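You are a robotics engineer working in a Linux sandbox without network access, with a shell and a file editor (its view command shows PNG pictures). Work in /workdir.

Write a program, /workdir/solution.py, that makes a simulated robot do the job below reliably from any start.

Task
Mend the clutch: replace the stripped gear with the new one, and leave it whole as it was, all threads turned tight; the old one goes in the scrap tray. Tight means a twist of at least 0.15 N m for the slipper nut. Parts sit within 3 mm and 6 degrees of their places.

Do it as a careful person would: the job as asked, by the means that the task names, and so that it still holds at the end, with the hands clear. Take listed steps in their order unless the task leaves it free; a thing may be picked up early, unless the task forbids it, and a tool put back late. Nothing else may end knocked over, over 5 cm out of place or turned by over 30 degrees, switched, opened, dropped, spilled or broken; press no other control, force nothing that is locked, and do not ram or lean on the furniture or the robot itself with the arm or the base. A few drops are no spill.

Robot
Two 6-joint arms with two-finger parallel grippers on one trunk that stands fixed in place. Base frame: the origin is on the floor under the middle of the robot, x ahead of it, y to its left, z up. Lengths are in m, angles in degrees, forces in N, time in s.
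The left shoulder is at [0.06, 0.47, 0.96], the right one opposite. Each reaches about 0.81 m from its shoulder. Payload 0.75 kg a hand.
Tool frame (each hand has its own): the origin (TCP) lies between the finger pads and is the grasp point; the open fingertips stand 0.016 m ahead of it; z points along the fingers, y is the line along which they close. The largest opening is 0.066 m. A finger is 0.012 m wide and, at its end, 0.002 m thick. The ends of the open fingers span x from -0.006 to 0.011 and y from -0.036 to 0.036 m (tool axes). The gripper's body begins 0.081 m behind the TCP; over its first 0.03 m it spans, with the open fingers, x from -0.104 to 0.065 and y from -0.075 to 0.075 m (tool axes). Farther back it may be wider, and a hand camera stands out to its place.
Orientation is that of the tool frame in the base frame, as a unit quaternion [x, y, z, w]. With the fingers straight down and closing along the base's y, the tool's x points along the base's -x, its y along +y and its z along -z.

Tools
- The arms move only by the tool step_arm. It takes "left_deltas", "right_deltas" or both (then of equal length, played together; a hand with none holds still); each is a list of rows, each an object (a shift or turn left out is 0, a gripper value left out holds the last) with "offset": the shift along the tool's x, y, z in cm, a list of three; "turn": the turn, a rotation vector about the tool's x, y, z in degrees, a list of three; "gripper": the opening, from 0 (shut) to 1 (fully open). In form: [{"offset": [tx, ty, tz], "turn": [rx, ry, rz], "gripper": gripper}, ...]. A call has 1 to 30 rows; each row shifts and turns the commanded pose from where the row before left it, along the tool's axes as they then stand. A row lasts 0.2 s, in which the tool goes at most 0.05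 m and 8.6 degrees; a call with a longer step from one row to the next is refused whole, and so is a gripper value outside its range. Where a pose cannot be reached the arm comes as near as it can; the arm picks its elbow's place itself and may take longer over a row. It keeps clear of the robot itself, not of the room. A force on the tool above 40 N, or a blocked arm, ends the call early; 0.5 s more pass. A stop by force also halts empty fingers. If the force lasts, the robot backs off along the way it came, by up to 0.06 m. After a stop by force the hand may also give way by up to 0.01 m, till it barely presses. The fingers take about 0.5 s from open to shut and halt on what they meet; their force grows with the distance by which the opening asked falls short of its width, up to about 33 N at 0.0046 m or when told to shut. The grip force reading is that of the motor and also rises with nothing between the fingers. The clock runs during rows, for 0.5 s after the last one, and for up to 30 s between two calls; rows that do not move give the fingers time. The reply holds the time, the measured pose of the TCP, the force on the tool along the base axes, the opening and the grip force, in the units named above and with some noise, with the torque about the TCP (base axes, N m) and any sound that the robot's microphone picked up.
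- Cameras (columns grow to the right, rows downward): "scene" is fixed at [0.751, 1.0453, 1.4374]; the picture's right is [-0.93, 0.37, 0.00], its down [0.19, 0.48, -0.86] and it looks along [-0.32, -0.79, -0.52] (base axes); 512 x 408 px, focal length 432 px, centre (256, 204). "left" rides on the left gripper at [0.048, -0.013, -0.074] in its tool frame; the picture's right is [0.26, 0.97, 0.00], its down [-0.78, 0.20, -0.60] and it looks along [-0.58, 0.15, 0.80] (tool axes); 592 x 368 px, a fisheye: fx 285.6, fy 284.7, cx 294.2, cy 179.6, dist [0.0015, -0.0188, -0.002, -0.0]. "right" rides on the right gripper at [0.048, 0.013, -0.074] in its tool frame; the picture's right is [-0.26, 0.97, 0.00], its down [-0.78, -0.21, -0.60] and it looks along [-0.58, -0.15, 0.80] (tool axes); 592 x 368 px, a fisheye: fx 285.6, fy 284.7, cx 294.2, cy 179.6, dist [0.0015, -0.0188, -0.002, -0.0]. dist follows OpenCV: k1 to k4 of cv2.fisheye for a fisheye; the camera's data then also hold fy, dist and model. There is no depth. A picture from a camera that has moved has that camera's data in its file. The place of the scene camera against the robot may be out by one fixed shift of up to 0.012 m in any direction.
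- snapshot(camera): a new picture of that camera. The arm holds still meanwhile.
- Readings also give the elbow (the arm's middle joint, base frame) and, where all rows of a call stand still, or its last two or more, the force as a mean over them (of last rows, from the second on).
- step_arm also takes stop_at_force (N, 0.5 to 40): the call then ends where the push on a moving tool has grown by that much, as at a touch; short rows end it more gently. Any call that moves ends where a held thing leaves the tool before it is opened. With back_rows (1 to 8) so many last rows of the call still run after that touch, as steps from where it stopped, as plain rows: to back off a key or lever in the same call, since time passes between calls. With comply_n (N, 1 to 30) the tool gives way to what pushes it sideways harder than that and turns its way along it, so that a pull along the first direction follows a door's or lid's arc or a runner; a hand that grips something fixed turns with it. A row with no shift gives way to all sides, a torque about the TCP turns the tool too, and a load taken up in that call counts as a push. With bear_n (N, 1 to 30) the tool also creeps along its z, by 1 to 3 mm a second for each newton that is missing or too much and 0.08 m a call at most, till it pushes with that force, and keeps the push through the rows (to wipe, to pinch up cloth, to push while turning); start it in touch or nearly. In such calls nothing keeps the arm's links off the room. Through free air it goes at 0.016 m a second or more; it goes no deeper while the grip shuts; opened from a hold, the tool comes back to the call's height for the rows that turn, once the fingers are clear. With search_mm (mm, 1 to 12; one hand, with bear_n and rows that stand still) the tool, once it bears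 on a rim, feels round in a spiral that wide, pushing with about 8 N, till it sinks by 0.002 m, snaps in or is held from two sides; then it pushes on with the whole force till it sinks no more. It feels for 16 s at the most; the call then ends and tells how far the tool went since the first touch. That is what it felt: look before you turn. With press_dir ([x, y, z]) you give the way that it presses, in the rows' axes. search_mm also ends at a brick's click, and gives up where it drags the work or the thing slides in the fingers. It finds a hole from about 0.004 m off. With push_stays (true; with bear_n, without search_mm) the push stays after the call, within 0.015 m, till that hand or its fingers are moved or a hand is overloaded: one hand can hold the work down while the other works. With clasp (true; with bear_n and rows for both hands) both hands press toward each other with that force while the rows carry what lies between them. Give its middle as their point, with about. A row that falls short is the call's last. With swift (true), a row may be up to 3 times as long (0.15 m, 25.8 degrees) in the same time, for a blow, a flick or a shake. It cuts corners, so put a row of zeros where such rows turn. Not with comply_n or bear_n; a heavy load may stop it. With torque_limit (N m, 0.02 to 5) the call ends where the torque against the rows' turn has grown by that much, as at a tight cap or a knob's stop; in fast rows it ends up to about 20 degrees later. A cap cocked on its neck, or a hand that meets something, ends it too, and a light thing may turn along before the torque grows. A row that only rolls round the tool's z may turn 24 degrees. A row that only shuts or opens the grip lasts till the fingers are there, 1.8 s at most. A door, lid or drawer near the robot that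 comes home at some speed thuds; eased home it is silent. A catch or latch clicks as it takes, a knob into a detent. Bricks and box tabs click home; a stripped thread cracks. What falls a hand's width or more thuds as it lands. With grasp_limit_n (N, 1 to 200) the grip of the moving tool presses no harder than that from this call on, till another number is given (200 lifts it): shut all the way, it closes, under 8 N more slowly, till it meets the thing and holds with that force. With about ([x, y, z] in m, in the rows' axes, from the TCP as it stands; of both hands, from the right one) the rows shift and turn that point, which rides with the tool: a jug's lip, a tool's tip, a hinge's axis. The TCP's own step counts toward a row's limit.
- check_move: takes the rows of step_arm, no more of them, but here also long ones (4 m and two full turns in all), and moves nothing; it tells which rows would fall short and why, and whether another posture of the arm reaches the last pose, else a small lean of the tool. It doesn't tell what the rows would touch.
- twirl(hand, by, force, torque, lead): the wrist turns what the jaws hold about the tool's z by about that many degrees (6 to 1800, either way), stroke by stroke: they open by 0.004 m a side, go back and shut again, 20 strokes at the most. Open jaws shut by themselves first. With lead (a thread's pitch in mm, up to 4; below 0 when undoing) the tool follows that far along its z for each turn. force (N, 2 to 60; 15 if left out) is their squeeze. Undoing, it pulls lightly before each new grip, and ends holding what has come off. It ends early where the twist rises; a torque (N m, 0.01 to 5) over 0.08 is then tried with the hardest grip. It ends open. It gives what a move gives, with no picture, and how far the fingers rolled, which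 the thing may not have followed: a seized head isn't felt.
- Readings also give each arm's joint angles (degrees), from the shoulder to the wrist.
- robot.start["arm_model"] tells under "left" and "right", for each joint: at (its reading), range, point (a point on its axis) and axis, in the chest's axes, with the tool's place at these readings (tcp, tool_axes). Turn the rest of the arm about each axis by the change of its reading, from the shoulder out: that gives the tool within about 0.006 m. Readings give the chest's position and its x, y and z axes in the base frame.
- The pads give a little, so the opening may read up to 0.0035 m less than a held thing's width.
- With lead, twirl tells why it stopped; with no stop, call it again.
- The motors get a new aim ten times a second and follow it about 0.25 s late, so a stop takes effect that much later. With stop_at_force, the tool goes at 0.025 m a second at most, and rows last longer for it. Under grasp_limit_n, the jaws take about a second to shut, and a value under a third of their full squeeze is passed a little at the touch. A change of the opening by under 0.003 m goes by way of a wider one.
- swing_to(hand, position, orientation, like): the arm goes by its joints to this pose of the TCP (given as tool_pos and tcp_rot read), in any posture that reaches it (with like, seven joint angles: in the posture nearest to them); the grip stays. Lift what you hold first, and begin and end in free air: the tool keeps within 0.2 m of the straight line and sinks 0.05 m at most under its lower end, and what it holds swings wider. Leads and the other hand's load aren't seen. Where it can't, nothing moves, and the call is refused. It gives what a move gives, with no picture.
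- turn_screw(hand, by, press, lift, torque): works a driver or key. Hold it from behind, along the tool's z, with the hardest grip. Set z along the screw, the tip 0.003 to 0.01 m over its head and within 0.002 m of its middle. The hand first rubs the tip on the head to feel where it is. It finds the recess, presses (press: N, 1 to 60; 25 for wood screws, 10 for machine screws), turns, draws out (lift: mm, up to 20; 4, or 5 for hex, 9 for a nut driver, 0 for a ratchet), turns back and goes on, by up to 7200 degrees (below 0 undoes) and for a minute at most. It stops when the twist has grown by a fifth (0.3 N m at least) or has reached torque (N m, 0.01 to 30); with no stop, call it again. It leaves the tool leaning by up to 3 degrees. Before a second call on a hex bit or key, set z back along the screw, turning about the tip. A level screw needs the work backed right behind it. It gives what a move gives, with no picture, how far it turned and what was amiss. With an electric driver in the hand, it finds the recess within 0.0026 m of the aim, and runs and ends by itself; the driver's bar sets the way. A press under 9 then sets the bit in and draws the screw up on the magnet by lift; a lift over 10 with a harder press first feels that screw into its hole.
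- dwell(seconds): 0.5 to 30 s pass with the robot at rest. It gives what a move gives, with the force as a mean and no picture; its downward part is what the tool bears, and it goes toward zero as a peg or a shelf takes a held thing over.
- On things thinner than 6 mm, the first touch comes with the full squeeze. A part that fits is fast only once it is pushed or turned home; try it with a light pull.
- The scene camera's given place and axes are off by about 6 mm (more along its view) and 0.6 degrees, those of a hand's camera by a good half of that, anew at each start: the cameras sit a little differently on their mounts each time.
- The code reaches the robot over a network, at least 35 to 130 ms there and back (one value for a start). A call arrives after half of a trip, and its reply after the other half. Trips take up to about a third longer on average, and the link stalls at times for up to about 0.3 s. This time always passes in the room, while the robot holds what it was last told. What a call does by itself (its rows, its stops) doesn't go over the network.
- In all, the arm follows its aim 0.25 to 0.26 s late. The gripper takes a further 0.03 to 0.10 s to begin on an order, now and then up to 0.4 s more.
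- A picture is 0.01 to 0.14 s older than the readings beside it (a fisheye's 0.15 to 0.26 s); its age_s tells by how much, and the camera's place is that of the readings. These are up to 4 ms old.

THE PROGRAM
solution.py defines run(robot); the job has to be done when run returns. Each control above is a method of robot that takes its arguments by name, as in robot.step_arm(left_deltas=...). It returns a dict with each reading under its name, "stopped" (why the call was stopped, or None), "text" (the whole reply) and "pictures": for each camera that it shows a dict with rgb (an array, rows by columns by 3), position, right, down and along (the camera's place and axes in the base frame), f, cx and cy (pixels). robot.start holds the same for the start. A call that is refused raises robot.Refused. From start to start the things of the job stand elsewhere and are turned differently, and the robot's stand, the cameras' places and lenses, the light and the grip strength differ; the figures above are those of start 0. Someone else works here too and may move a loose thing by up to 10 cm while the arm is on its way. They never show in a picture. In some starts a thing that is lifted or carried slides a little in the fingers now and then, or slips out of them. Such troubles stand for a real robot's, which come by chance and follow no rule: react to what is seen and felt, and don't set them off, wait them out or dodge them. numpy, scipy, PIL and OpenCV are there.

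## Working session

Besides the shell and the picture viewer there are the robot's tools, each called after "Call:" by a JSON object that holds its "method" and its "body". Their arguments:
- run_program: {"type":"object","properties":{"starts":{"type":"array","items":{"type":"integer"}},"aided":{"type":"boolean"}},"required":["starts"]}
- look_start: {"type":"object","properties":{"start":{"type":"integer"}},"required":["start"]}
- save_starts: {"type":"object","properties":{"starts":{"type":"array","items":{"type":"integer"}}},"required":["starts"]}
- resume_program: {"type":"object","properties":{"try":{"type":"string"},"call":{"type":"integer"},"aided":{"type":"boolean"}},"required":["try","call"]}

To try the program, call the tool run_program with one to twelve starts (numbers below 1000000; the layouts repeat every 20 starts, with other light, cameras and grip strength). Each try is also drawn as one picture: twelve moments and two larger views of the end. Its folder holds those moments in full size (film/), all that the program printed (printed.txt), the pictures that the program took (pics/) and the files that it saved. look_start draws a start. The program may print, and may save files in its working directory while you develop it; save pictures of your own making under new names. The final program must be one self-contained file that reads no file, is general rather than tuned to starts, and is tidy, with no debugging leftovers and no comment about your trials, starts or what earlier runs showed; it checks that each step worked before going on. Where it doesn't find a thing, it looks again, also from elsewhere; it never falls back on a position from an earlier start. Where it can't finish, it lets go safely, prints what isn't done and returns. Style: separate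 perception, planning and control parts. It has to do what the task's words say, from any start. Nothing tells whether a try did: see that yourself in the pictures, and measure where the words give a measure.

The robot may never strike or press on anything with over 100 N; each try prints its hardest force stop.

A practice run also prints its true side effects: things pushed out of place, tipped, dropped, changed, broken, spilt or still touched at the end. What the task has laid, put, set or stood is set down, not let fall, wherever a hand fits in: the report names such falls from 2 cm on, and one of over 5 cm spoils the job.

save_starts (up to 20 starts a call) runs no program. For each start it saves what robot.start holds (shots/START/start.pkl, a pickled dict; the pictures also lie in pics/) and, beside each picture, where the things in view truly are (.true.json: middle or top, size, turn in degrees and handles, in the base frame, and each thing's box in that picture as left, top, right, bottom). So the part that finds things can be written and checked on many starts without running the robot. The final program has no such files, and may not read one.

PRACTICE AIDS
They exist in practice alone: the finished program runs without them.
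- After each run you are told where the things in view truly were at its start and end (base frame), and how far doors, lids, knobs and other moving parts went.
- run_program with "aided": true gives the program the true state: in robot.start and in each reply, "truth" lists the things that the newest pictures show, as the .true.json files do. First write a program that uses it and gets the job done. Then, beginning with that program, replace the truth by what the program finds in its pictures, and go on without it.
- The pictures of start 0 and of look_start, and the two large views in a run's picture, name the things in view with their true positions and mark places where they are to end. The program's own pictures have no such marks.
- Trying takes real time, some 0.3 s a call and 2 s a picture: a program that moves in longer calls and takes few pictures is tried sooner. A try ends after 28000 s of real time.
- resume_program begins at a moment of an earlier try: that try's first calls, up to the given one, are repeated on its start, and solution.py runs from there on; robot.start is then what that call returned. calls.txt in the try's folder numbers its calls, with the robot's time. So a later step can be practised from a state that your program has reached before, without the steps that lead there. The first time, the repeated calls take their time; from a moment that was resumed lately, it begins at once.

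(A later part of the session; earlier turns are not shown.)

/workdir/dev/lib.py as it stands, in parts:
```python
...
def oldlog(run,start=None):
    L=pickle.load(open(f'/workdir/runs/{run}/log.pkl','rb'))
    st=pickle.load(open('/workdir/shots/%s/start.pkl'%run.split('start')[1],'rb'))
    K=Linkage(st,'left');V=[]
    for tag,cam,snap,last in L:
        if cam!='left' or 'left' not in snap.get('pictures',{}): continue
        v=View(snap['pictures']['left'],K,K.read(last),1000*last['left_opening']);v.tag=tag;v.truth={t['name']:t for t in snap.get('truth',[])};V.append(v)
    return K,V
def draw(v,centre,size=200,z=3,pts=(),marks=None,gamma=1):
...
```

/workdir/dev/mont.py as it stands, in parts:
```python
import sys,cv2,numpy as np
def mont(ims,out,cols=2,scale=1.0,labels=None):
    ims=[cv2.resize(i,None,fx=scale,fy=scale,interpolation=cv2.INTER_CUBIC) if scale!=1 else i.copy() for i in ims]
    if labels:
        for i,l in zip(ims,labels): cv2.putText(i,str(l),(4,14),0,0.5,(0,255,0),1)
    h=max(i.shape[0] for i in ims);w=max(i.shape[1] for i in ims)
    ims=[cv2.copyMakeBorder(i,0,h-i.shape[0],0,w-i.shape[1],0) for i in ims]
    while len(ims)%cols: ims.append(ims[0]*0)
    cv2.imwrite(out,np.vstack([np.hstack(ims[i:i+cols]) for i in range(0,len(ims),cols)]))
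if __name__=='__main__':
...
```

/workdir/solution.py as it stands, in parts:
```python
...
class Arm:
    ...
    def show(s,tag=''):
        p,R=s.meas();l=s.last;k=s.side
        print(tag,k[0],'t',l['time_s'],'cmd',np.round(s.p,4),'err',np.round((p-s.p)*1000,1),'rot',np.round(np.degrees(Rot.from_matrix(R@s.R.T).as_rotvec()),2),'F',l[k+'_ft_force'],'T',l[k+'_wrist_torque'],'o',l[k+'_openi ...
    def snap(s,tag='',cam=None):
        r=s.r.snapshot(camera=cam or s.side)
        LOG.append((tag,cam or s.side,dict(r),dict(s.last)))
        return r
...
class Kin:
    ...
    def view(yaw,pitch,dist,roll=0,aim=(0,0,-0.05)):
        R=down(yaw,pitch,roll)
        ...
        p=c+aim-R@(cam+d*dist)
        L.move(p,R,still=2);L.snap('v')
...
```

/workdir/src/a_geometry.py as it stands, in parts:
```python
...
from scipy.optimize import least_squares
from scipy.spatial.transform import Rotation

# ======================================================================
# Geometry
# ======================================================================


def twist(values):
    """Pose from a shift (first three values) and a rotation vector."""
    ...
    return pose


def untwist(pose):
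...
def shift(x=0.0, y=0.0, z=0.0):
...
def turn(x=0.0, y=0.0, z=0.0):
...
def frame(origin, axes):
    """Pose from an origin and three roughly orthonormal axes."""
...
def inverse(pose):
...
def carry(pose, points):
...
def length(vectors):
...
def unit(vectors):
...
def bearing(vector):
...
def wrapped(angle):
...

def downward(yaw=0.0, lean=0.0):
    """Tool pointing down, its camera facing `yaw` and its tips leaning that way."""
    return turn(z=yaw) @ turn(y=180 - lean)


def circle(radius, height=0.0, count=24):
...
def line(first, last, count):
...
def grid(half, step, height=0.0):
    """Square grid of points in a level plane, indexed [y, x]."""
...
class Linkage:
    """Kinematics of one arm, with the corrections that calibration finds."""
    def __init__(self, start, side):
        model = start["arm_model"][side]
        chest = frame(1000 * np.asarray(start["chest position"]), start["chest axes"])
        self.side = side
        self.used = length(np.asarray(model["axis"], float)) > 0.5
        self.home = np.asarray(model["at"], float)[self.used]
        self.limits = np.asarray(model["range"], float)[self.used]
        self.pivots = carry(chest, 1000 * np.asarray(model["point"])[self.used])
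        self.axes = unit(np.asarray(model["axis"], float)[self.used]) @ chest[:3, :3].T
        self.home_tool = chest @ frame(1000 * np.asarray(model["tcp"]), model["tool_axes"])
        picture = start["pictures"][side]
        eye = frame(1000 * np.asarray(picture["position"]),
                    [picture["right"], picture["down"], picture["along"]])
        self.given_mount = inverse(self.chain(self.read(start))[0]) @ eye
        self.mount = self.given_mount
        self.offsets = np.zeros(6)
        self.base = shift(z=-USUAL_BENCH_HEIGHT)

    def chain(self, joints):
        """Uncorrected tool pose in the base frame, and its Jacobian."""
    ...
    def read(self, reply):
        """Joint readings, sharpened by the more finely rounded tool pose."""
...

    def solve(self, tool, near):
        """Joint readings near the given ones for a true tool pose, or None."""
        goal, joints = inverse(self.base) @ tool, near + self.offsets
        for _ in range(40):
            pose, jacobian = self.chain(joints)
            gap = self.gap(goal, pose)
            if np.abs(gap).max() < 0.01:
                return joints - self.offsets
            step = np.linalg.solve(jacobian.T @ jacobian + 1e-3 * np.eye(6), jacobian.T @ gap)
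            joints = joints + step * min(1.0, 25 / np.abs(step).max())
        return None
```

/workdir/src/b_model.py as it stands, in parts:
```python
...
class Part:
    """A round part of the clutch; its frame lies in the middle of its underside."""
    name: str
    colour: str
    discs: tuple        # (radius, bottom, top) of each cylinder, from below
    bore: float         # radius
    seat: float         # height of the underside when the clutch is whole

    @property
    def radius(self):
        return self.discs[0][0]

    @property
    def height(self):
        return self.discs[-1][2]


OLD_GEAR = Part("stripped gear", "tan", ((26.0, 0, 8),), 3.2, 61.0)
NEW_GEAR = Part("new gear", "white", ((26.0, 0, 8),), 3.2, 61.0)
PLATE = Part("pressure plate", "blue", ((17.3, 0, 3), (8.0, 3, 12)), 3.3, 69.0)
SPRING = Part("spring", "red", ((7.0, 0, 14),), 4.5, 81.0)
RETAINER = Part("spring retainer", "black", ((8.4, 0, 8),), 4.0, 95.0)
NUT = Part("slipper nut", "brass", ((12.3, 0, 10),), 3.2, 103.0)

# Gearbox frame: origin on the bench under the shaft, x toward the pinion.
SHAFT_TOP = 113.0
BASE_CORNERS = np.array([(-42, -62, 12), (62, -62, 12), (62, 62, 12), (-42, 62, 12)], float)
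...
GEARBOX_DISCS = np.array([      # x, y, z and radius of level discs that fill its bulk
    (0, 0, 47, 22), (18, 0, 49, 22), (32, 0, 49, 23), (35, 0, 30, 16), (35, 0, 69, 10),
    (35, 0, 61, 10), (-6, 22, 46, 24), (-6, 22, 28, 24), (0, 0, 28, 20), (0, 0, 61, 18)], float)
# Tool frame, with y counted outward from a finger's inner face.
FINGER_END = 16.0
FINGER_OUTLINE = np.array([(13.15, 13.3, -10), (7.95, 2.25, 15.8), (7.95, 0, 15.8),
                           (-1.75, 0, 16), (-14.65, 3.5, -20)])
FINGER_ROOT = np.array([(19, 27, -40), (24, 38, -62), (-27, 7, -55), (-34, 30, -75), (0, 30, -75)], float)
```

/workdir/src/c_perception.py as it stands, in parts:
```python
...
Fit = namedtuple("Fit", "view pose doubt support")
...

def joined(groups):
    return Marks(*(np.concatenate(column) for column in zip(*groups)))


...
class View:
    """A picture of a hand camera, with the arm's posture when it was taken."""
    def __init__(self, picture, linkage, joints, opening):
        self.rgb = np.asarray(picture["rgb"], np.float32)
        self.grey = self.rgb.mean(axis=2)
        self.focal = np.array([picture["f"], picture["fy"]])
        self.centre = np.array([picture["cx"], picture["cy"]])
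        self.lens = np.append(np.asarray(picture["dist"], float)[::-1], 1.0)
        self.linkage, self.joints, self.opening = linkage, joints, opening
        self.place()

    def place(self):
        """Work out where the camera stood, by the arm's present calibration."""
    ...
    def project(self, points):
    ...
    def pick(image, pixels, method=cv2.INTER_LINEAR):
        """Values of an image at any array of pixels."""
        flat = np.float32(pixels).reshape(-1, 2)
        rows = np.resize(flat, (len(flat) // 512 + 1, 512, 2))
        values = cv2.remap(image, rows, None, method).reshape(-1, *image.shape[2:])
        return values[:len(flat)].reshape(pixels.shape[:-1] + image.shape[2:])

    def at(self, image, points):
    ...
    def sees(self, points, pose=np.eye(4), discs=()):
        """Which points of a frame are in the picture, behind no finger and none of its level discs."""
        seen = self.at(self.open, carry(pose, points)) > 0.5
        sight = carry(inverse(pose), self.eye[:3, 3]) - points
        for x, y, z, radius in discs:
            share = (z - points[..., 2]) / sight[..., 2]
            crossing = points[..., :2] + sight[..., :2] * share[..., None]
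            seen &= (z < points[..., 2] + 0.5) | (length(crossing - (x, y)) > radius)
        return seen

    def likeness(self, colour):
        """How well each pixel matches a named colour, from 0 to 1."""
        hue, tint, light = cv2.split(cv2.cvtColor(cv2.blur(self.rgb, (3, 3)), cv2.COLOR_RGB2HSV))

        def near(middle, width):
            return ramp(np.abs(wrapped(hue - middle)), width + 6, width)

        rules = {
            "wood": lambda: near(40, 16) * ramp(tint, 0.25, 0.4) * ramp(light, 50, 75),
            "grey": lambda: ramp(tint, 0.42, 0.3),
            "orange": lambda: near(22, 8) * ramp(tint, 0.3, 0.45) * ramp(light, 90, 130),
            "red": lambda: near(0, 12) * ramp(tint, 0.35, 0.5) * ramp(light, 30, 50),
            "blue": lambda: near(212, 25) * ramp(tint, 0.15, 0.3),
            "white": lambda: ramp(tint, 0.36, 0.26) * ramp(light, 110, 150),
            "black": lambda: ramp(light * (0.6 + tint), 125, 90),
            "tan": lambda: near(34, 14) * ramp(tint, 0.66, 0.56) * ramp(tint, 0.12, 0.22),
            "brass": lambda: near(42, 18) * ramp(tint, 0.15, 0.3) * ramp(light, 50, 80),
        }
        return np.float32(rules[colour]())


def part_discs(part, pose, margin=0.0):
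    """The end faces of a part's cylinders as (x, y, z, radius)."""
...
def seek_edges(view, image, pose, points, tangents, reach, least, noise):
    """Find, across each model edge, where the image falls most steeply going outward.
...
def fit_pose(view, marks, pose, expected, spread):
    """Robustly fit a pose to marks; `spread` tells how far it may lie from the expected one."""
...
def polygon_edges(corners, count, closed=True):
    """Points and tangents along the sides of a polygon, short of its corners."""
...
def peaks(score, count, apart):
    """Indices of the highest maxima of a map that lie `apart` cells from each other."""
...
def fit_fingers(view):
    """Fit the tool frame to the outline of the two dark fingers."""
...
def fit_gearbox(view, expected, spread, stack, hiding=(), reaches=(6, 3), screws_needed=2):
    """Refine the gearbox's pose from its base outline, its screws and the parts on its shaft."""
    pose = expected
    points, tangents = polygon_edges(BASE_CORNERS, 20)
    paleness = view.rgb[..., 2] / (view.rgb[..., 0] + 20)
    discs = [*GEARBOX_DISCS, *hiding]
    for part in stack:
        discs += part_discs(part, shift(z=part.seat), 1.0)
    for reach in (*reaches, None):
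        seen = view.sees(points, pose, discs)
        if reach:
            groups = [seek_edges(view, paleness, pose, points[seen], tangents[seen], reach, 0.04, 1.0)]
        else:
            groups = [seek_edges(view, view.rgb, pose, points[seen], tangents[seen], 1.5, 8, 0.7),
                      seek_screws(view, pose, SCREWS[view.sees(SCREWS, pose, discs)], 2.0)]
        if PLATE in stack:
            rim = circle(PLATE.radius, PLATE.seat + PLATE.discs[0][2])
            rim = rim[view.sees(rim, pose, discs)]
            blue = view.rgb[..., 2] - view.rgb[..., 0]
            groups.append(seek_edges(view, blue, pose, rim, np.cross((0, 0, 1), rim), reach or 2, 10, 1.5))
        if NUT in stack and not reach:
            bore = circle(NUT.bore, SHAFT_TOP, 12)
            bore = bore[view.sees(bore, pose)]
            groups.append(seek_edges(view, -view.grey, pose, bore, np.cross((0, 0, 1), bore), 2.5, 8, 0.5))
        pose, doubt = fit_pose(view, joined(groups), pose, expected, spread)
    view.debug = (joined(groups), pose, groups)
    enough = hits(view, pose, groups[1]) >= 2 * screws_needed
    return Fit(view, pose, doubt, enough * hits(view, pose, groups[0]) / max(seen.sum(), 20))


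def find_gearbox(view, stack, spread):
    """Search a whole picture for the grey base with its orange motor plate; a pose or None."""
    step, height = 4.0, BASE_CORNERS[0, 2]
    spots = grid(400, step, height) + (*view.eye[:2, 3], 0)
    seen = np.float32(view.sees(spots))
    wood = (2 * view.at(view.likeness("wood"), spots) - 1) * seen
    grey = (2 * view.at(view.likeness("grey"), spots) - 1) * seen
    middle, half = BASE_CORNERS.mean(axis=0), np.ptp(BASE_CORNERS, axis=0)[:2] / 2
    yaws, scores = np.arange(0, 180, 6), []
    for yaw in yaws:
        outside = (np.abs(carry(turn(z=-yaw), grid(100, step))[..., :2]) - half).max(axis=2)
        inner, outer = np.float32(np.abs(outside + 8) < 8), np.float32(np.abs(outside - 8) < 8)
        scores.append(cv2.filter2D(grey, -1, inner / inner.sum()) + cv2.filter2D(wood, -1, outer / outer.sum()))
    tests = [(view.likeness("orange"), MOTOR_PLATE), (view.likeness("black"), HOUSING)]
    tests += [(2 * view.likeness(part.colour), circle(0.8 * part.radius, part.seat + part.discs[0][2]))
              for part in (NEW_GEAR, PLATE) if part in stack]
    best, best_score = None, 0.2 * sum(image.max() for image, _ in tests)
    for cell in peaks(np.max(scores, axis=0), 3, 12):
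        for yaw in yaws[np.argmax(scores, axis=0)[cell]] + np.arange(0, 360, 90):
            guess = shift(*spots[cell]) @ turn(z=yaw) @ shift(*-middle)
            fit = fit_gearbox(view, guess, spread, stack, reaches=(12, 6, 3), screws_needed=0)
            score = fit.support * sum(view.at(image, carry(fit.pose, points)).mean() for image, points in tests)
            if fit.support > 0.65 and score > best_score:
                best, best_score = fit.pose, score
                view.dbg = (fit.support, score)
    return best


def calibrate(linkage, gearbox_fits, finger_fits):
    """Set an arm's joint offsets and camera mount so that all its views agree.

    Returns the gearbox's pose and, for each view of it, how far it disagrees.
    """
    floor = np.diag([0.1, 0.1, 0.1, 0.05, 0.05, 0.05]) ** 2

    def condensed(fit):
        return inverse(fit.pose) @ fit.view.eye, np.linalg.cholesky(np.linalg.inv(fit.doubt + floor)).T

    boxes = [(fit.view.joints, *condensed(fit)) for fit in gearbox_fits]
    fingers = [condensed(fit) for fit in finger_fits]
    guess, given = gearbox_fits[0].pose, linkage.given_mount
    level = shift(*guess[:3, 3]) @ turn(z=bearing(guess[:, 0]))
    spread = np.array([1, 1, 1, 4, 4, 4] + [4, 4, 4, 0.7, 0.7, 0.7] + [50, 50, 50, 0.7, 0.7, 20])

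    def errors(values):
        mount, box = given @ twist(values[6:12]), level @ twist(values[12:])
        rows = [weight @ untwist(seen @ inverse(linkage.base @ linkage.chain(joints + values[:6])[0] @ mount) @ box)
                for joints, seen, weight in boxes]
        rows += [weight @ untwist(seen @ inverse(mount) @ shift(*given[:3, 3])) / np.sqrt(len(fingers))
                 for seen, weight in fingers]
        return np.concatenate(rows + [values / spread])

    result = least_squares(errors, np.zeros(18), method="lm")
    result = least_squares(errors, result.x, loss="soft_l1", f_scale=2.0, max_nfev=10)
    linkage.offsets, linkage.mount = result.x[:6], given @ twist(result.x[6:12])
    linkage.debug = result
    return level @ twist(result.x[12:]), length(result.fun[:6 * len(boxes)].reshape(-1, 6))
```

```bash
cd /workdir && python - <<'E'
s=open('src/c_perception.py').read()
a=s.index('def find_gearbox');b=s.index('    tests = [(view.likeness("orange")')
s=s[:a]+'''def find_rectangles(view, colour, half, height, step):
    """The best places for a coloured rectangle on the wood, each with a score of at most 1."""
    spots = grid(440, step, height) + (*view.eye[:2, 3], 0)
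    seen = np.float32(view.sees(spots))
    within = (view.at(view.likeness(colour), spots) - 0.5) * seen
    around = (view.at(view.likeness("wood"), spots) * seen - 2 * within - 0.5 * seen) / 3
    yaws, scores = np.arange(0, 180, 6), []
    for yaw in yaws:
        outside = (np.abs(carry(turn(z=-yaw), grid(100, step))[..., :2]) - half).max(axis=2)
        inner, outer = np.float32(np.abs(outside + 8) < 8), np.float32(np.abs(outside - 8) < 8)
        scores.append(cv2.filter2D(within, -1, inner / inner.sum()) + cv2.filter2D(around, -1, outer / outer.sum()))
    best, turned = np.max(scores, axis=0), yaws[np.argmax(scores, axis=0)]
    return [(shift(*spots[cell]) @ turn(z=turned[cell]), best[cell]) for cell in peaks(best, 3, 50 / step)]


def find_tray(view):
    """Pose of the red scrap tray, if the picture shows it."""
    pose, score = find_rectangles(view, "red", TRAY_HALF, TRAY_RIM / 2, 3.0)[0]
    view.dbg = score
    return pose @ shift(z=-TRAY_RIM / 2) if score > 0.6 else None


def find_gearbox(view, stack, spread):
    """Search a whole picture for the grey base with its orange motor plate; a pose or None."""
    middle, half = BASE_CORNERS.mean(axis=0), np.ptp(BASE_CORNERS, axis=0)[:2] / 2
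'''+s[b:]
s=s.replace('''    for cell in peaks(np.max(scores, axis=0), 3, 12):
        for yaw in yaws[np.argmax(scores, axis=0)[cell]] + np.arange(0, 360, 90):
            guess = shift(*spots[cell]) @ turn(z=yaw) @ shift(*-middle)
''','''    for rectangle, _ in find_rectangles(view, "grey", half, middle[2], 4.0):
        for yaw in range(0, 360, 90):
            guess = rectangle @ turn(z=yaw) @ shift(*-middle)
''')
s=s.replace("seen &= (z < points[..., 2] + 0.5) | (","seen &= (share < 0.002) | (")
s=s.replace('''        hue, tint, light = cv2.split(cv2.cvtColor(cv2.blur(self.rgb, (3, 3)), cv2.COLOR_RGB2HSV))
''','''        hue, tint, light = self.hsv
''').replace('''        self.focal = np''','''        self.hsv = cv2.split(cv2.cvtColor(cv2.blur(self.rgb, (3, 3)), cv2.COLOR_RGB2HSV))
        self.shade = 16 * np.sqrt(cv2.GaussianBlur(self.rgb, (0, 0), 0.7) + 8)
        self.slopes = np.gradient(self.shade, axis=(1, 0))
        self.focal = np''')
a=s.index('def calibrate')
s=s[:a]+'''def part_outline(view, part, pose):
    """Points and tangents of the edges that a part shows to the camera: its rims, and its bore."""
    eye = carry(inverse(pose), view.eye[:3, 3])
    aside = unit(np.cross((0, 0, 1), eye))
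    points, tangents = [], []
    for radius, bottom, top in part.discs:
        for z, in_sight in ((bottom, eye[2] < bottom), (top, eye[2] > top)):
            rim = circle(radius, z, 20 + 2 * int(radius))
            rim = rim[in_sight | (rim[:, :2] @ eye[:2] > radius ** 2)]
            points.append(rim)
            tangents.append(np.cross((0, 0, 1), rim))
        for side in (-radius * aside, radius * aside):
            points.append(line(side + (0, 0, bottom), side + (0, 0, top), 5)[1:-1])
            tangents.append(np.tile((0, 0, 1), (3, 1)))
    bore = circle(part.bore, part.height if eye[2] > part.height / 2 else 0, 20)
    edges = [(np.vstack(points), np.vstack(tangents)), (bore, np.cross((0, 0, 1), bore))]
    discs = part_discs(part, np.eye(4), -0.3)
    return [(points[seen], tangents[seen]) for points, tangents in edges
            for seen in [view.sees(points, pose, discs)]]


def part_surface(view, part, pose):
    """Points on those faces of a part that look toward the camera."""
    eye = carry(inverse(pose), view.eye[:3, 3])
    points = []
    for radius, bottom, top in part.discs:
        wall = circle(radius - 1, (bottom + top) / 2)
        points.append(wall[wall[:, :2] @ eye[:2] > 0.5 * radius * length(eye[:2])])
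        points += [circle(part.bore + share * (radius - part.bore), top if eye[2] > top else bottom, 12)
                   for share in (0.4, 0.7)]
    points = np.vstack(points)
    return points[view.sees(points, pose)]


def part_evidence(view, part, pose, moves):
    """Colour, rim and bore evidence, each from 0 to 1, for a part shifted by each of the moves."""
    surface = carry(pose, part_surface(view, part, pose))
    scores = [view.at(view.likeness(part.colour), surface + moves[:, None]).sum(axis=1) / max(len(surface), 15)]
    for (points, tangents), usual in zip(part_outline(view, part, pose), (25, 15)):
        along = unit(view.project(carry(pose, points + 0.1 * unit(tangents))) - view.project(carry(pose, points)))
        pixels = view.project(carry(pose, points) + moves[:, None])
        du, dv = (view.pick(slope, pixels) for slope in view.slopes)
        across = length(dv * along[:, :1] - du * along[:, 1:])
        scores.append((across ** 2 / (across ** 2 + 6.0 ** 2)).sum(axis=1) / max(len(points), usual))
    return np.stack(scores, axis=1)


def fit_part(view, part, expected, spread, slack):
    """Fit a part that lies within `slack` mm, as the camera sees it, of where it is expected."""
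    moves = grid(slack, 0.5).reshape(-1, 3)
    pose = shift(*moves[part_evidence(view, part, expected, moves).sum(axis=1).argmax()]) @ expected
    scale = view.focal[0] / length(view.eye[:3, 3] - pose[:3, 3])
    for _ in range(3):
        rims, bore = part_outline(view, part, pose)
        rough = part.teeth * scale
        marks = joined([seek_edges(view, view.shade, pose, *rims, 2 + round(rough), 5, 0.8 + rough),
                        seek_edges(view, view.shade, pose, *bore, 2, 5, 0.6)])
        pose, doubt = fit_pose(view, marks, pose, expected, spread)
    evidence = part_evidence(view, part, pose, np.zeros((1, 3)))[0]
    view.debug = (marks, pose, evidence)
    return Fit(view, pose, doubt, np.prod(evidence) ** (1 / 3))


def part_candidates(view, part, around, radius):
    """Places within a radius where the picture has a patch of the part's size and colour."""
    step = 1.5
    spots = grid(radius + 40, step, part.discs[0][2]) + (*around, 0)
    seen = np.float32(view.sees(spots))
    distance = length(grid(part.radius + 8, step))

    def mean_within(image, inner, outer):
        ring = np.float32((distance >= inner) & (distance <= outer))
        return cv2.filter2D(view.at(image, spots) * seen, -1, ring / ring.sum())

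    colour = view.likeness(part.colour)
    score = mean_within(colour, part.bore, part.radius)
    if part.colour in ("brass", "tan"):
        face, hole = mean_within(view.grey, part.bore + 1, 8), mean_within(view.grey, 0, part.bore - 1)
        score *= (face - hole) / (face + 20)
    else:
        score -= mean_within(colour, part.radius + 3, part.radius + 8)
    score *= seen * (length(spots[..., :2] - around) < radius)
    return [spots[cell][:2] for cell in peaks(score, 4, part.radius / step) if score[cell] > 0.12]


'''+s[a:]
s=s.replace('''        rows = np.resize(flat, (len(flat) // 512 + 1, 512, 2))''','''        rows = np.resize(flat, (len(flat) // 512 + 1, 512, 2))''')
open('src/c_perception.py','w').write(s)
s=open('src/b_model.py').read()
s=s.replace('''is whole
''','''is whole
    teeth: float = 0.0  # how far teeth or knurls stand out of the mean radius
''',1).replace('3.2, 61.0)','3.2, 61.0, 0.9)').replace('3.2, 103.0)','3.2, 103.0, 0.5)')
s=s.replace('# Gearbox frame','TRAY_HALF, TRAY_RIM, TRAY_FLOOR = 50.0, 20.0, 4.0\n\n# Gearbox frame')
open('src/b_model.py','w').write(s)
E
cat >> dev/lib.py <<'E'
NAMES={'stripped gear':OLD_GEAR,'new gear':NEW_GEAR,'pressure plate':PLATE,'slipper spring':SPRING,'spring retainer':RETAINER,'slipper nut':NUT}
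E
cat > dev/t_part.py <<'E'
import sys;sys.path.insert(0,'dev')
from lib import *
CAL=pickle.load(open('dev/cal.pkl','rb'));ims=[];lab=[]
for run in ('008_start0','009_start0'):
  K,V=oldlog(run);K.offsets,K.mount,G=CAL['003_start0']
  K.base=shift(318,160)@inverse(G)@K.base
  for v in V:
    if not any(k in v.tag for k in('parked','hover','left')) or (run[2]=='8' and 'gear' in v.tag):continue
    v.place();n=[n for n in NAMES if v.tag.split()[-2] in n][0];p=NAMES[n];t=v.truth[n]
    E=shift(*(np.array(t['centre'])*1000-(0,0,850+p.height/2)))
    f=fit_part(v,p,E,(3,3,5,.1,.1,.1),3);z=f.pose[2,3]-E[2,3]
    f=fit_part(v,p,E,(3,3,.3,.1,.1,.1),3)
    print(v.tag,untwist(inverse(E)@f.pose)[:3],'%.1f'%z,v.debug[2],'%.2f'%f.support,[np.round(c-E[:2,3]) for c in part_candidates(v,p,E[:2,3],150)] if 'parked' in v.tag else '')
    sz=int(p.radius*6+25);ims.append(cv2.resize(draw(v,v.project(carry(E,(0,0,5))),sz,max(2,320//sz),carry(f.pose,v.debug[0].points),v.debug[0],0.7),(320,320)));lab.append(v.tag)
mont(ims,'/tmp/m.png',5,1,lab)
E
python dev/t_part.py
```

```text
nut parked [ 0.6  -1.04 -0.01] -0.1 [1.   0.87 0.99] 0.95 [array([ 0., -2.]), array([104.,  18.]), array([104.,   2.]), array([104., -12.])]
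ret parked [ 0.49 -0.89  0.69] 9.1 [1.   0.84 0.96] 0.93 [array([0., 0.]), array([-123.,   32.]), array([-50., -10.]), array([-126.,   -6.])]
spring parked [ 0.44 -1.05 -0.28] -4.0 [0.99 0.9  0.96] 0.95 [array([0., 0.]), array([-4.,  4.]), array([2., 6.]), array([6., 2.])]
plate parked [ 0.19 -0.1   0.75] 5.8 [1.   0.8  0.99] 0.93 [array([ 0., -2.]), array([-2., 15.]), array([15.,  6.]), array([-16.,   2.])]
gear parked [ 1.42 -0.39  0.36] 2.6 [1.   0.74 0.99] 0.90 [array([2., 0.]), array([ 15., 123.])]
d gear hover [0.23 0.06 0.32] 1.6 [0.93 0.76 0.97] 0.88 
d gear left [-0.6   0.02  0.25] 3.2 [0.97 0.84 0.71] 0.83 
plate hover [-0.08  0.77  0.64] 1.9 [1.   0.78 0.99] 0.92 
plate left [-0.35  0.57  0.93] 5.1 [0.96 0.8  0.8 ] 0.85 
r spring hover [ 0.21  0.05 -0.11] -2.0 [0.91 0.81 0.92] 0.88 
r spring left [ 0.64 -0.02  0.04] 0.8 [0.83 0.94 0.9 ] 0.89 
ret hover [-0.39  0.24  0.78] 3.1 [1.   0.94 0.96] 0.97 
ret left [-0.09  0.55  0.46] 9.6 [0.88 0.83 0.82] 0.84 
nut hover [0.41 0.16 0.  ] 0.0 [0.97 0.69 0.94] 0.86 
nut left [ 0.08  0.43 -0.07] -0.9 [1.   0.81 0.97] 0.92 
```

View /tmp/m.png

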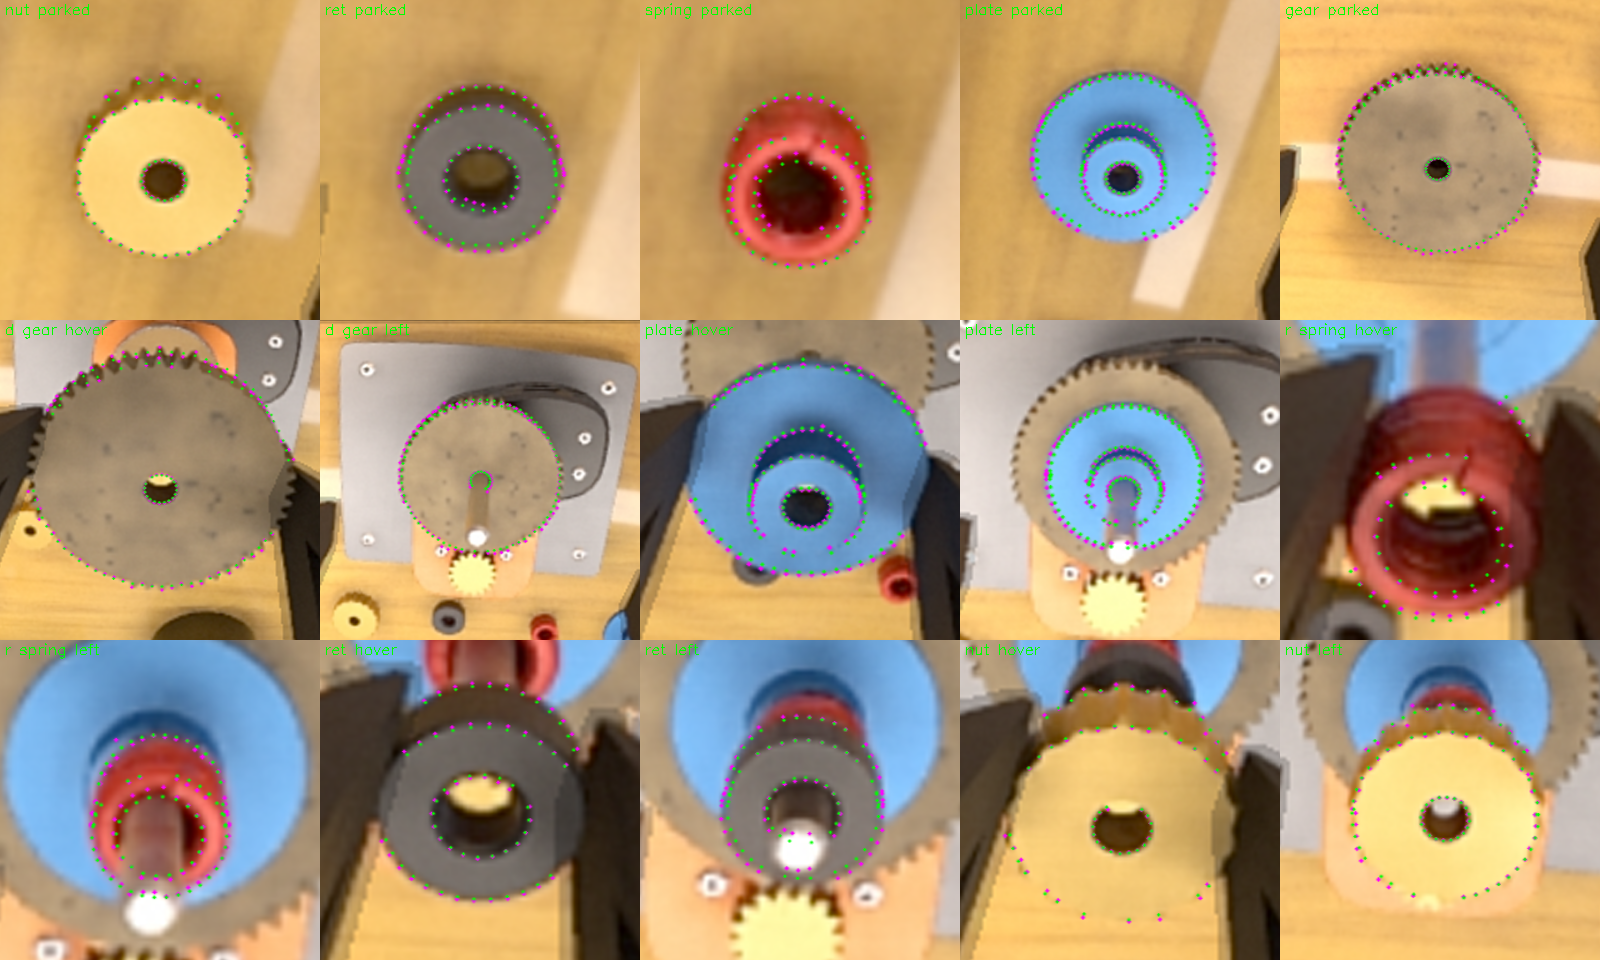

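```bash
cd /workdir && python - <<'E'
s=open('src/a_geometry.py').read()
s=s[:s.index('    def solve(')]+'''    def solve(self, goal, joints):
        """Joints, near the given ones, that bring the uncorrected chain to a pose."""
        for _ in range(60):
            pose, jacobian = self.chain(joints)
            gap = self.gap(goal, pose)
            if np.abs(gap).max() < 0.005:
                return wrapped(joints)
            step = np.linalg.solve(jacobian.T @ jacobian + 1e-3 * np.eye(6), jacobian.T @ gap)
            joints = joints + step * min(1.0, 20 / np.abs(step).max())
        raise Mishap(f"a pose is beyond the {self.side} arm's reach")

    def joints_for(self, tool, near):
        """Joint readings at which the tool truly has the given pose."""
        return self.solve(inverse(self.base) @ tool, near + self.offsets) - self.offsets

    def outward(self, point):
        """Level vector from the shoulder to a point."""
        return point[:2] - carry(self.base, self.pivots[1])[:2]

    def stretch(self, tool):
        """The share of the arm's full length that a tool pose takes."""
        wrist = carry(tool, (0, 0, -length(self.home_tool[:3, 3] - self.pivots[4])))
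        full = length(self.pivots[2] - self.pivots[1]) + length(self.pivots[4] - self.pivots[2])
        return length(wrist - carry(self.base, self.pivots[1])) / full

    def drawn_in(self, tool):
        """The pose itself or, if that is too far away, one nearer to the shoulder."""
        inward = shift(*(-3 * unit(self.outward(tool[:3, 3]))))
        for _ in range(200):
            if self.stretch(tool) < 0.98:
                break
            tool = inward @ tool
        return tool
'''
s=s.replace('''Rotation

# ====''','''Rotation


class Mishap(Exception):
    """A step did not work out; the message tells what was seen or felt."""


# ====''',1)
s=s.replace('''def downward(''','''def heading(pose):
    return bearing(pose[:, 0])


def levelled(pose):
    """The pose stood upright on the bench."""
    return shift(*pose[:2, 3]) @ turn(z=heading(pose))


def downward(''')
open('src/a_geometry.py','w').write(s)
s=open('src/c_perception.py').read()
s=s.replace("seek_edges(view, view.shade,","seek_edges(view, view.rgb,")
s=s.replace('''        self.shade = 16 * np.sqrt(cv2.GaussianBlur(self.rgb, (0, 0), 0.7) + 8)
        self.slopes = np.gradient(self.shade, axis=(1, 0))''','''        self.slopes = np.gradient(16 * np.sqrt(cv2.GaussianBlur(self.rgb, (0, 0), 0.7) + 8), axis=(1, 0))''')
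s=s.replace("level = shift(*guess[:3, 3]) @ turn(z=bearing(guess[:, 0]))","level = levelled(guess)")
s=s.replace('''def calibrate(''','''def find_part(view, part, around, radius, floor=0.0):
    """The best fit of a part that lies within a radius of a point, or None."""
    fits = [fit_part(view, part, shift(*spot, floor), LYING_SPREAD, 4)
            for spot in part_candidates(view, part, around, radius)]
    return max((fit for fit in fits if fit.support > SURE), key=lambda fit: fit.support, default=None)


def calibrate(''')
s=s.replace('''def joined(''','''SURE = 0.68                                     # support from which a fit is believed
UNCALIBRATED_SPREAD = (30, 30, 25, 5, 5, 15)
STANDING_SPREAD = (5, 5, 0.7, 0.1, 0.1, 5)
LYING_SPREAD = (5, 5, 0.1, 0.1, 0.1, 0.1)


def joined(''',1).replace('out."\n\n\nSURE','out."\n\nSURE')
open('src/c_perception.py','w').write(s)
s=open('src/b_model.py').read()
s=s.replace('''    @property
    def height(self):
        return self.discs[-1][2]
''','''    @property
    def height(self):
        return self.discs[-1][2]

    @property
    def width(self):
        """Diameter of the uppermost cylinder, by which it is held."""
        return 2 * self.discs[-1][0]

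    @property
    def grip_height(self):
        _, bottom, top = self.discs[-1]
        return bottom + 0.25 * (top - bottom)
''')
s=s.replace('((26.0,','((26.3,').replace('((17.3,','((17.6,').replace('((8.4,','((8.6,')
s=s.replace('FINGER_END = 16.0\n','WIDEST = 66.0\nFINGERTIP = np.array([3.0, 0.0, 16.0])\n')
s+='''HAND_BODY = np.vstack([line((x, -75, -81), (x, 75, -81), 11) for x in (-35, 0, 35)]
                      + [line((x, -30, z), (x, 30, z), 5) for x, z in ((50, -70), (68, -74), (-75, -100), (-115, -100))])
'''
s=s.replace('TRAY_HALF, TRAY','CLAMPING_PARTS = (PLATE, SPRING, RETAINER, NUT)\n\nTRAY_HALF, TRAY').replace('0.5)\n\nCLAMP','0.5)\nCLAMP')
open('src/b_model.py','w').write(s)
E
cat > src/d_planning.py <<'E'


# ======================================================================
# Planning
# ======================================================================

SHAFT, BENCH, TRAY = "on the shaft", "on the bench", "in the scrap tray"
HOVER = 35.0            # height over a grasp from which the hand takes its last look
TRAVEL_HEIGHT = 155.0   # tool height at which what it holds clears the shaft

Hold = namedtuple("Hold", "linkage lean")
Hold.__doc__ = "Which arm carries a part, and how far its hand leans."


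def jaw_opening(part):
    return min(part.width + 14, WIDEST)


def grasp_pose(part, place, yaw, lean=0.0):
    """Tool pose for a part that stands at a place."""
    height = part.grip_height + 4 * np.sin(np.radians(abs(lean)))
    return shift(*place) @ shift(z=height) @ downward(yaw, lean) @ shift(*-FINGERTIP)


def viewpoint(linkage, target, distance, spin=0.0, lean=0.0, slant=0.0):
    """A tool pose from which the camera has the target in front of the fingers."""
    sight = linkage.mount[:3, 3] + distance * unit(linkage.mount[:3, 2] + (0, 0, 0.5))
    for lean in range(int(lean), 41, 5):
        tool = (shift(*target) @ downward(bearing(linkage.outward(target)), lean)
                @ turn(x=slant) @ turn(z=-spin) @ shift(*-sight))
        tool[2, 3] = max(tool[2, 3], TRAVEL_HEIGHT)
        if linkage.stretch(tool) < 0.97:
            break
    return linkage.drawn_in(tool)


def resting_pose(linkage):
    """High up before the arm's own shoulder, clear of the work."""
    shoulder = -linkage.outward(np.zeros(2))
    yaw = -30 * np.sign(shoulder[1])
    return shift(*shoulder, 320) @ turn(z=yaw) @ shift(x=230) @ downward()


class Bench:
    """What is known to lie where, and the choices that follow from it."""

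    CELL, HALF = 5.0, 500.0

    def __init__(self, gearbox, worker, helper):
        self.gearbox, self.tray = gearbox, None
        self.stack = [OLD_GEAR, *CLAMPING_PARTS]
        self.loose = {}
        self.holds = [Hold(linkage, lean) for linkage in (worker, helper) for lean in (0, 10, 20)]
        self.holds += [Hold(worker, 30), Hold(helper, 30)]
        self.cells = grid(self.HALF, self.CELL) + (*gearbox[:2, 3], 0)
        self.wood = np.zeros(self.cells.shape[:2], bool)
        self.room = np.zeros(self.wood.shape, np.float32)

    def shaft(self, height):
        return carry(self.gearbox, (0, 0, height))

    def in_tray(self, points, margin=0.0):
        if self.tray is None:
            return np.zeros(np.shape(points)[:-1], bool)
        return np.abs(carry(inverse(self.tray), points)[..., :2]).max(axis=-1) < TRAY_HALF + margin

    def on_base(self, points, margin=0.0):
        local = carry(inverse(self.gearbox), points)[..., :2]
        return np.all((local > BASE_CORNERS[0, :2] - margin) & (local < BASE_CORNERS[2, :2] + margin), axis=-1)

    def floor(self, place):
        """Height of what a part at this place rests on."""
        point = np.array([*place[:2], 0])
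        return TRAY_FLOOR if self.in_tray(point) else BASE_CORNERS[0, 2] if self.on_base(point) else 0.0

    def whereabouts(self, part):
        return SHAFT if part in self.stack else TRAY if self.in_tray(self.loose[part][:3, 3], -20) else BENCH

    def map_wood(self, view):
        """Add the bare wood that a view shows; `room` is the distance from all that is not bench."""
        steep = length(self.cells[..., :2] - view.eye[:2, 3]) < 2 * view.eye[2, 3]
        self.wood |= steep & view.sees(self.cells) & (view.at(view.likeness("wood"), self.cells) > 0.5)
        free = np.uint8(self.wood | self.on_base(self.cells, 15) | self.in_tray(self.cells, 15))
        for part, pose in self.loose.items():
            free |= length(self.cells - pose[:3, 3]) < part.radius + 10
        free = cv2.morphologyEx(free, cv2.MORPH_CLOSE, np.ones((5, 5)))
        self.room = self.CELL * (cv2.distanceTransform(free, cv2.DIST_L2, 5)
                                 - cv2.distanceTransform(1 - free, cv2.DIST_L2, 5))

    def room_at(self, points):
        return View.pick(self.room, (points[..., :2] - self.cells[0, 0, :2]) / self.CELL)

    def obstacles(self, but):
        """The things of the job as upright cylinders (x, y, top, radius)."""
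        def placed(pose, points, radii):
            return np.column_stack([carry(pose, points), np.broadcast_to(radii, len(points))])

        bulk = np.vstack([GEARBOX_DISCS, (0, 0, 72, OLD_GEAR.radius), (0, 0, SHAFT_TOP + 6, NUT.radius)])
        found = [placed(self.gearbox, bulk[:, :3], bulk[:, 3]),
                 placed(self.gearbox, polygon_edges(BASE_CORNERS, 14)[0], 2.0)]
        if self.tray is not None:
            rim = carry(turn(z=45), circle((TRAY_HALF - 2) * np.sqrt(2), TRAY_RIM, 4))
            found.append(placed(self.tray, polygon_edges(rim, 12)[0], 2.0))
        found += [placed(pose, [(0, 0, part.height)], part.radius)
                  for part, pose in self.loose.items() if part != but]
        return np.vstack(found)

    def grasp(self, part, place, hold):
        """The roomiest tool pose for a part at a place, and its merit; None if there is none."""
        obstacles, best = self.obstacles(part), None
        finger = np.vstack([polygon_edges(FINGER_OUTLINE, 3, closed=False)[0], FINGER_ROOT])
        finger = finger + (0, jaw_opening(part) / 2, 0)
        hand = np.vstack([finger, finger * (1, -1, 1), HAND_BODY])
        widest = 60 if hold.lean else 135
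        for spin in range(-widest, widest + 1, 15):
            tool = grasp_pose(part, place, bearing(hold.linkage.outward(place)) + spin, hold.lean)
            if hold.linkage.stretch(shift(z=HOVER) @ tool) > 0.97:
                continue
            points = carry(tool, hand)
            gap = np.maximum(length(points[:, None, :2] - obstacles[:, :2]) - obstacles[:, 3],
                             points[:, 2:] - obstacles[:, 2]).min()
            merit = 2 * min(gap, 10) + 0.4 * min(self.room_at(points).min(), 20) - 0.03 * abs(spin)
            if gap > 1.0 and (best is None or merit > best[1]):
                best = tool, merit
        return best

    def is_free(self, part, spots):
        """Whether a part can stand at each spot with room for the fingers."""
        obstacles = self.obstacles(part)
        gaps = (length(spots[..., None, :2] - obstacles[:, :2]) - obstacles[:, 3]).min(axis=-1)
        return ((gaps > part.radius + 20) & (self.room_at(spots) > part.radius + 15)
                & ~self.in_tray(spots) & ~self.on_base(spots))

    def free_spot(self, part, holds, near):
        """A free spot near a point that suits all the holds, or None."""
        spots = self.cells[::2, ::2].reshape(-1, 3)
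        spots = spots[self.room_at(spots) > 0]
        spots = spots[self.is_free(part, spots[:, None] + circle(5, count=4)).all(axis=1)]
        costs = 0.1 * length(spots[:, :2] - near[:2]) + 0.3 * np.maximum(80 - self.room_at(spots), 0)
        choices = []
        for index in np.argsort(costs):
            spot = spots[index]
            straight = [grasp_pose(part, spot, bearing(linkage.outward(spot)), lean) for linkage, lean in holds]
            if any(hold.linkage.stretch(shift(z=HOVER) @ tool) > 0.96 for hold, tool in zip(holds, straight)):
                continue
            grasps = [self.grasp(part, spot, hold) for hold in holds]
            if all(grasps):
                choices.append((min(merit for _, merit in grasps) - costs[index], index))
            if len(choices) == 40:
                break
        return spots[max(choices)[1]] if choices else None

    def holds_at(self, part, place):
        return [hold for hold in self.holds if self.grasp(part, place, hold)]

    def next_leg(self, part, goal, holds):
        """Which of the holds takes a part toward its goal, and where it sets it down (None: on the shaft)."""
        if goal == TRAY:
            place = carry(self.tray, (0, 0, TRAY_FLOOR))
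            finals = self.holds_at(part, place)
        else:
            place, finals = None, self.holds[:1]
        for hold in holds:
            if hold in finals and goal != BENCH:
                return hold, place
        for final in finals:
            for hold in holds:
                spot = self.free_spot(part, {hold, final}, self.shaft(0) if place is None else place)
                if spot is not None:
                    return hold, spot
        for final in finals:
            for hold in reversed(holds):
                spot = self.free_spot(part, [hold], -final.linkage.outward(np.zeros(2)))
                if spot is not None:
                    return hold, spot
        raise Mishap(f"no hand has a way to put the {part.name} {goal}")
E
cat > src/e_control.py <<'E'


# ======================================================================
# Control
# ======================================================================


class Arm:
    """Moves one soft-jointed arm to true poses in the bench frame."""

    def __init__(self, robot, side):
        self.robot, self.side = robot, side
        self.linkage = Linkage(robot.start, side)
        self.calibrated = False
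        self.bias = np.zeros(6)                                 # how far each joint rests off its aim
        self.slack = np.array([0.3, 0.6, 0.5, 0.25, 0.2, 0.3])  # how far friction makes it trail
        self.held = None
        self.note(robot.start)
        self.command = self.linkage.chain(self.joints)[0]

    @property
    def tool(self):
        return self.linkage.tool(self.joints)

    def note(self, reply):
        self.joints = self.linkage.read(reply)
        self.opening = 1000 * reply[self.side + "_opening"]
        self.torque = reply[self.side + "_wrist_torque"][2]

    def play(self, steps, opening=None, **options):
        """Send tool-frame steps as rows; returns why the robot stopped, if it did."""
        rows = [{"offset": (step[:3] / 10).tolist(), "turn": step[3:].tolist()} for step in steps]
        if opening is not None:
            rows[0]["gripper"] = float(opening / WIDEST)
        stopped = None
        for first in range(0, len(rows), 30):
            try:
                reply = self.robot.step_arm(**{self.side + "_deltas": rows[first:first + 30]}, **options)
            except self.robot.Refused as refusal:
                raise Mishap(f"a move was refused: {refusal}") from refusal
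            self.note(reply)
            stopped = reply["stopped"]
            if stopped:
                self.command = self.linkage.chain(self.joints)[0]
                break
            for step in steps[first:first + 30]:
                self.command = self.command @ twist(step)
        return stopped

    def glide(self, goal, pace=35.0, pause=0, extra=0.0, opening=None):
        """Go straight to a pose, aiming each joint beyond it by its friction."""
        target = self.linkage.joints_for(goal, self.joints)
        travel = target - self.joints
        first = self.linkage.solve(self.command, self.joints)
        last = target + self.bias + extra + np.clip(2 * travel, -self.slack, self.slack)
        start, end = self.command[:3, 3], self.linkage.chain(last)[0][:3, 3]
        count = int(length(end - start) / pace) + 1
        while True:
            poses = [self.linkage.chain(joints)[0] for joints in line(first, last, count + 1)[1:]]
            for pose, point in zip(poses, line(start, end, count + 1)[1:]):
                pose[:3, 3] = point
            steps = [untwist(inverse(a) @ b) for a, b in zip([self.command] + poses, poses)]
            turning = max(length(step[3:]) for step in steps)
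            if turning < 8:
                break
            count = int(count * turning / 8) + 1
        stopped = self.play(steps + [np.zeros(6)] * pause, opening)
        if self.held and abs(self.opening - self.held.width) > 3:
            raise Mishap(f"the {self.held.name} has left the fingers")
        if stopped:
            raise Mishap(f"the {self.side} arm stopped: {stopped}")
        return travel, target - self.joints

    def move(self, goal, pace=35.0, pause=0, opening=None):
        """Glide through free air, and learn the joints' friction from where they stop."""
        travel, short = self.glide(goal, pace, pause, opening=opening)
        lesson = 0.2 * np.clip(short, -1, 1) * (np.abs(travel) > 1)
        self.bias = self.bias + lesson
        self.slack = np.clip(self.slack + 0.5 * lesson * np.sign(travel), 0.1, 1.2)

    def settle(self, goal, tolerance=0.4):
        """Nudge the tool till it stands at a pose."""
        extra = np.zeros(6)
        for attempt in range(20):
            gap = self.linkage.gap(goal @ shift(*FINGERTIP), self.tool @ shift(*FINGERTIP))
            if max(length(gap[:2]), abs(gap[2]) / 1.5, length(gap[3:]) / 4) < tolerance * (1 + attempt / 15):
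                return
            extra = 0.9 * extra + 0.3 * self.glide(goal, 5.0, extra=extra)[1]
        raise Mishap(f"the {self.side} hand stays {length(gap[:3]):.1f} mm off its goal")

    def rise(self, height):
        """Go straight up to a tool height, and draw in where the arm is too short for that."""
        for level, pace in ((min(height, self.tool[2, 3] + HOVER), 10.0), (height, 35.0)):
            if level > self.tool[2, 3] + 3:
                self.move(self.linkage.drawn_in(shift(z=level - self.tool[2, 3]) @ self.tool), pace)

    def travel(self, goal, opening=None):
        """Go to a pose, by way of the travelling height unless it is near at hand."""
        gap = self.linkage.gap(goal, self.tool)
        if length(gap[:2]) > 15 or length(gap[3:]) > 20:
            self.rise(TRAVEL_HEIGHT)
            if goal[2, 3] < TRAVEL_HEIGHT - 3:
                self.move(self.linkage.drawn_in(shift(z=TRAVEL_HEIGHT - goal[2, 3]) @ goal), opening=opening)
        self.move(goal, 25.0, pause=2, opening=opening)

    def feel_down(self, goal, beyond=8.0):
        """Lower the tool to a pose and beyond till something bears it; returns its height over the pose."""
        height = self.tool[2, 3] - goal[2, 3]
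        for level in np.arange(height - 2.5, -beyond - 2.5, -2.5):
            self.glide(shift(z=level) @ goal, 3.0)
            before, height = height, self.tool[2, 3] - goal[2, 3]
            if height - level > 2.5 and before - height < 0.8:
                self.glide(shift(z=height) @ goal, 5.0)
                break
        return height

    def roll(self, angle, sink=0.0, rate=22.0, **options):
        """Roll about the tool's z, clockwise as seen from above; returns why it stopped, if it did."""
        count = int(abs(angle) / rate) + 1
        return self.play([np.array([0, 0, sink, 0, 0, angle]) / count] * count, **options)

    def open(self, opening):
        self.held = None
        self.play([np.zeros(6)] * 3, opening)

    def grip(self, part, force=25):
        self.play([np.zeros(6)] * 4, 0.0, grasp_limit_n=force)
        if abs(self.opening - part.width) > 2.5:
            found = self.opening
            self.open(max(jaw_opening(part), min(found + 8, WIDEST)))
            raise Mishap(f"the fingers closed to {found:.0f} mm, which is not the {part.name}'s width")
        self.held = part

    def view(self):
        picture = self.robot.snapshot(camera=self.side)["pictures"][self.side]
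        return View(picture, self.linkage, self.joints, self.opening)
E
cat > src/f_task.py <<'E'


# ======================================================================
# The job
# ======================================================================

STROKE = 316.0          # the turn of the wrist between two grips on the nut
THREAD_PITCH = 1.0
THREAD_LENGTH = 5.8     # how far the nut rises till it is free
TIGHT = 0.24            # N m beyond the wrist's own friction; the job asks for 0.15
TRIES = 6
CALIBRATION_VIEWS = (   # distance, spin, lean, slant
    (220, 0, 10, 0), (200, -50, 0, 12), (190, -110, 0, 0), (200, 0, -12, 0),
    (200, 60, 0, -12), (190, 130, 0, 0), (230, 90, 15, 0), (230, -80, 15, 0), (190, 30, 0, 0))


def retrying(step, recover):
    """Carry out a step; after a mishap, recover and try again a few times."""
    for tries_left in reversed(range(TRIES)):
        try:
            return step()
        except Mishap as mishap:
            if not tries_left:
                raise
            print(f"Trying again, because {mishap}.")
            recover()


class Mechanic:
    """Takes the clutch apart and rebuilds it, checking each step by sight or touch."""

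    def __init__(self, robot):
        self.arms = {side: Arm(robot, side) for side in ("left", "right")}
        self.arm = self.worker = self.arms["left"]
        self.bench = None
        self.in_hand = None     # pose of the held part in the tool frame

    # ---------------------------------------------------------- getting one's bearings

    def spot_gearbox(self):
        """Look over the bench with either hand till the gearbox shows."""
        for reach, swing, yaw in ((320, 55, 30), (400, 65, 30), (280, 30, 0), (440, 45, 30)):
            for arm in self.arms.values():
                shoulder = -arm.linkage.outward(np.zeros(2))
                inward = -np.sign(shoulder[1])
                self.take_turn(arm)
                arm.travel(shift(*shoulder, 300) @ turn(z=inward * swing) @ shift(x=reach)
                           @ downward(inward * (yaw - swing)), WIDEST)
                gearbox = find_gearbox(arm.view(), [OLD_GEAR, *CLAMPING_PARTS], UNCALIBRATED_SPREAD)
                if gearbox is not None:
                    return gearbox
        raise Mishap("the gearbox is nowhere to be seen")

    def take_turn(self, arm):
        """Send the other arm to rest, so that this one has the bench to itself."""
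        self.arm = arm
        for other in self.arms.values():
            if other is not arm:
                self.rest(other)

    @staticmethod
    def rest(arm):
        pose = resting_pose(arm.linkage)
        if length(arm.tool[:3, 3] - pose[:3, 3]) > 50:
            arm.rise(pose[2, 3] - 40)
            arm.travel(pose)

    def calibrate(self, arm, gearbox, stack):
        """View the gearbox from several sides, and correct the arm so that it stands at the given pose."""
        boxes, fingers, target = [], [], carry(gearbox, (10, 0, 45))
        for distance, *angles in CALIBRATION_VIEWS:
            arm.travel(viewpoint(arm.linkage, target, distance, *angles), WIDEST)
            view = arm.view()
            fingers += [fit for fit in [fit_fingers(view)] if fit.support > 0.8]
            found = find_gearbox(view, stack, UNCALIBRATED_SPREAD)
            if found is not None:
                fit = fit_gearbox(view, found, 3 * np.array(UNCALIBRATED_SPREAD), stack, reaches=(3,))
                if fit.support > SURE:
                    boxes.append(fit)
                    target = carry(fit.pose, (10, 0, 45))
            if len(boxes) >= 6 and fingers:
                break
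        while len(boxes) >= 3 and fingers:
            seen, disagreement = calibrate(arm.linkage, boxes, fingers)
            if disagreement.max() < 10:
                gearbox = levelled(seen) if arm is self.worker else gearbox
                arm.linkage.base = gearbox @ inverse(seen) @ arm.linkage.base
                arm.calibrated = True
                for fit in boxes:
                    fit.view.place()
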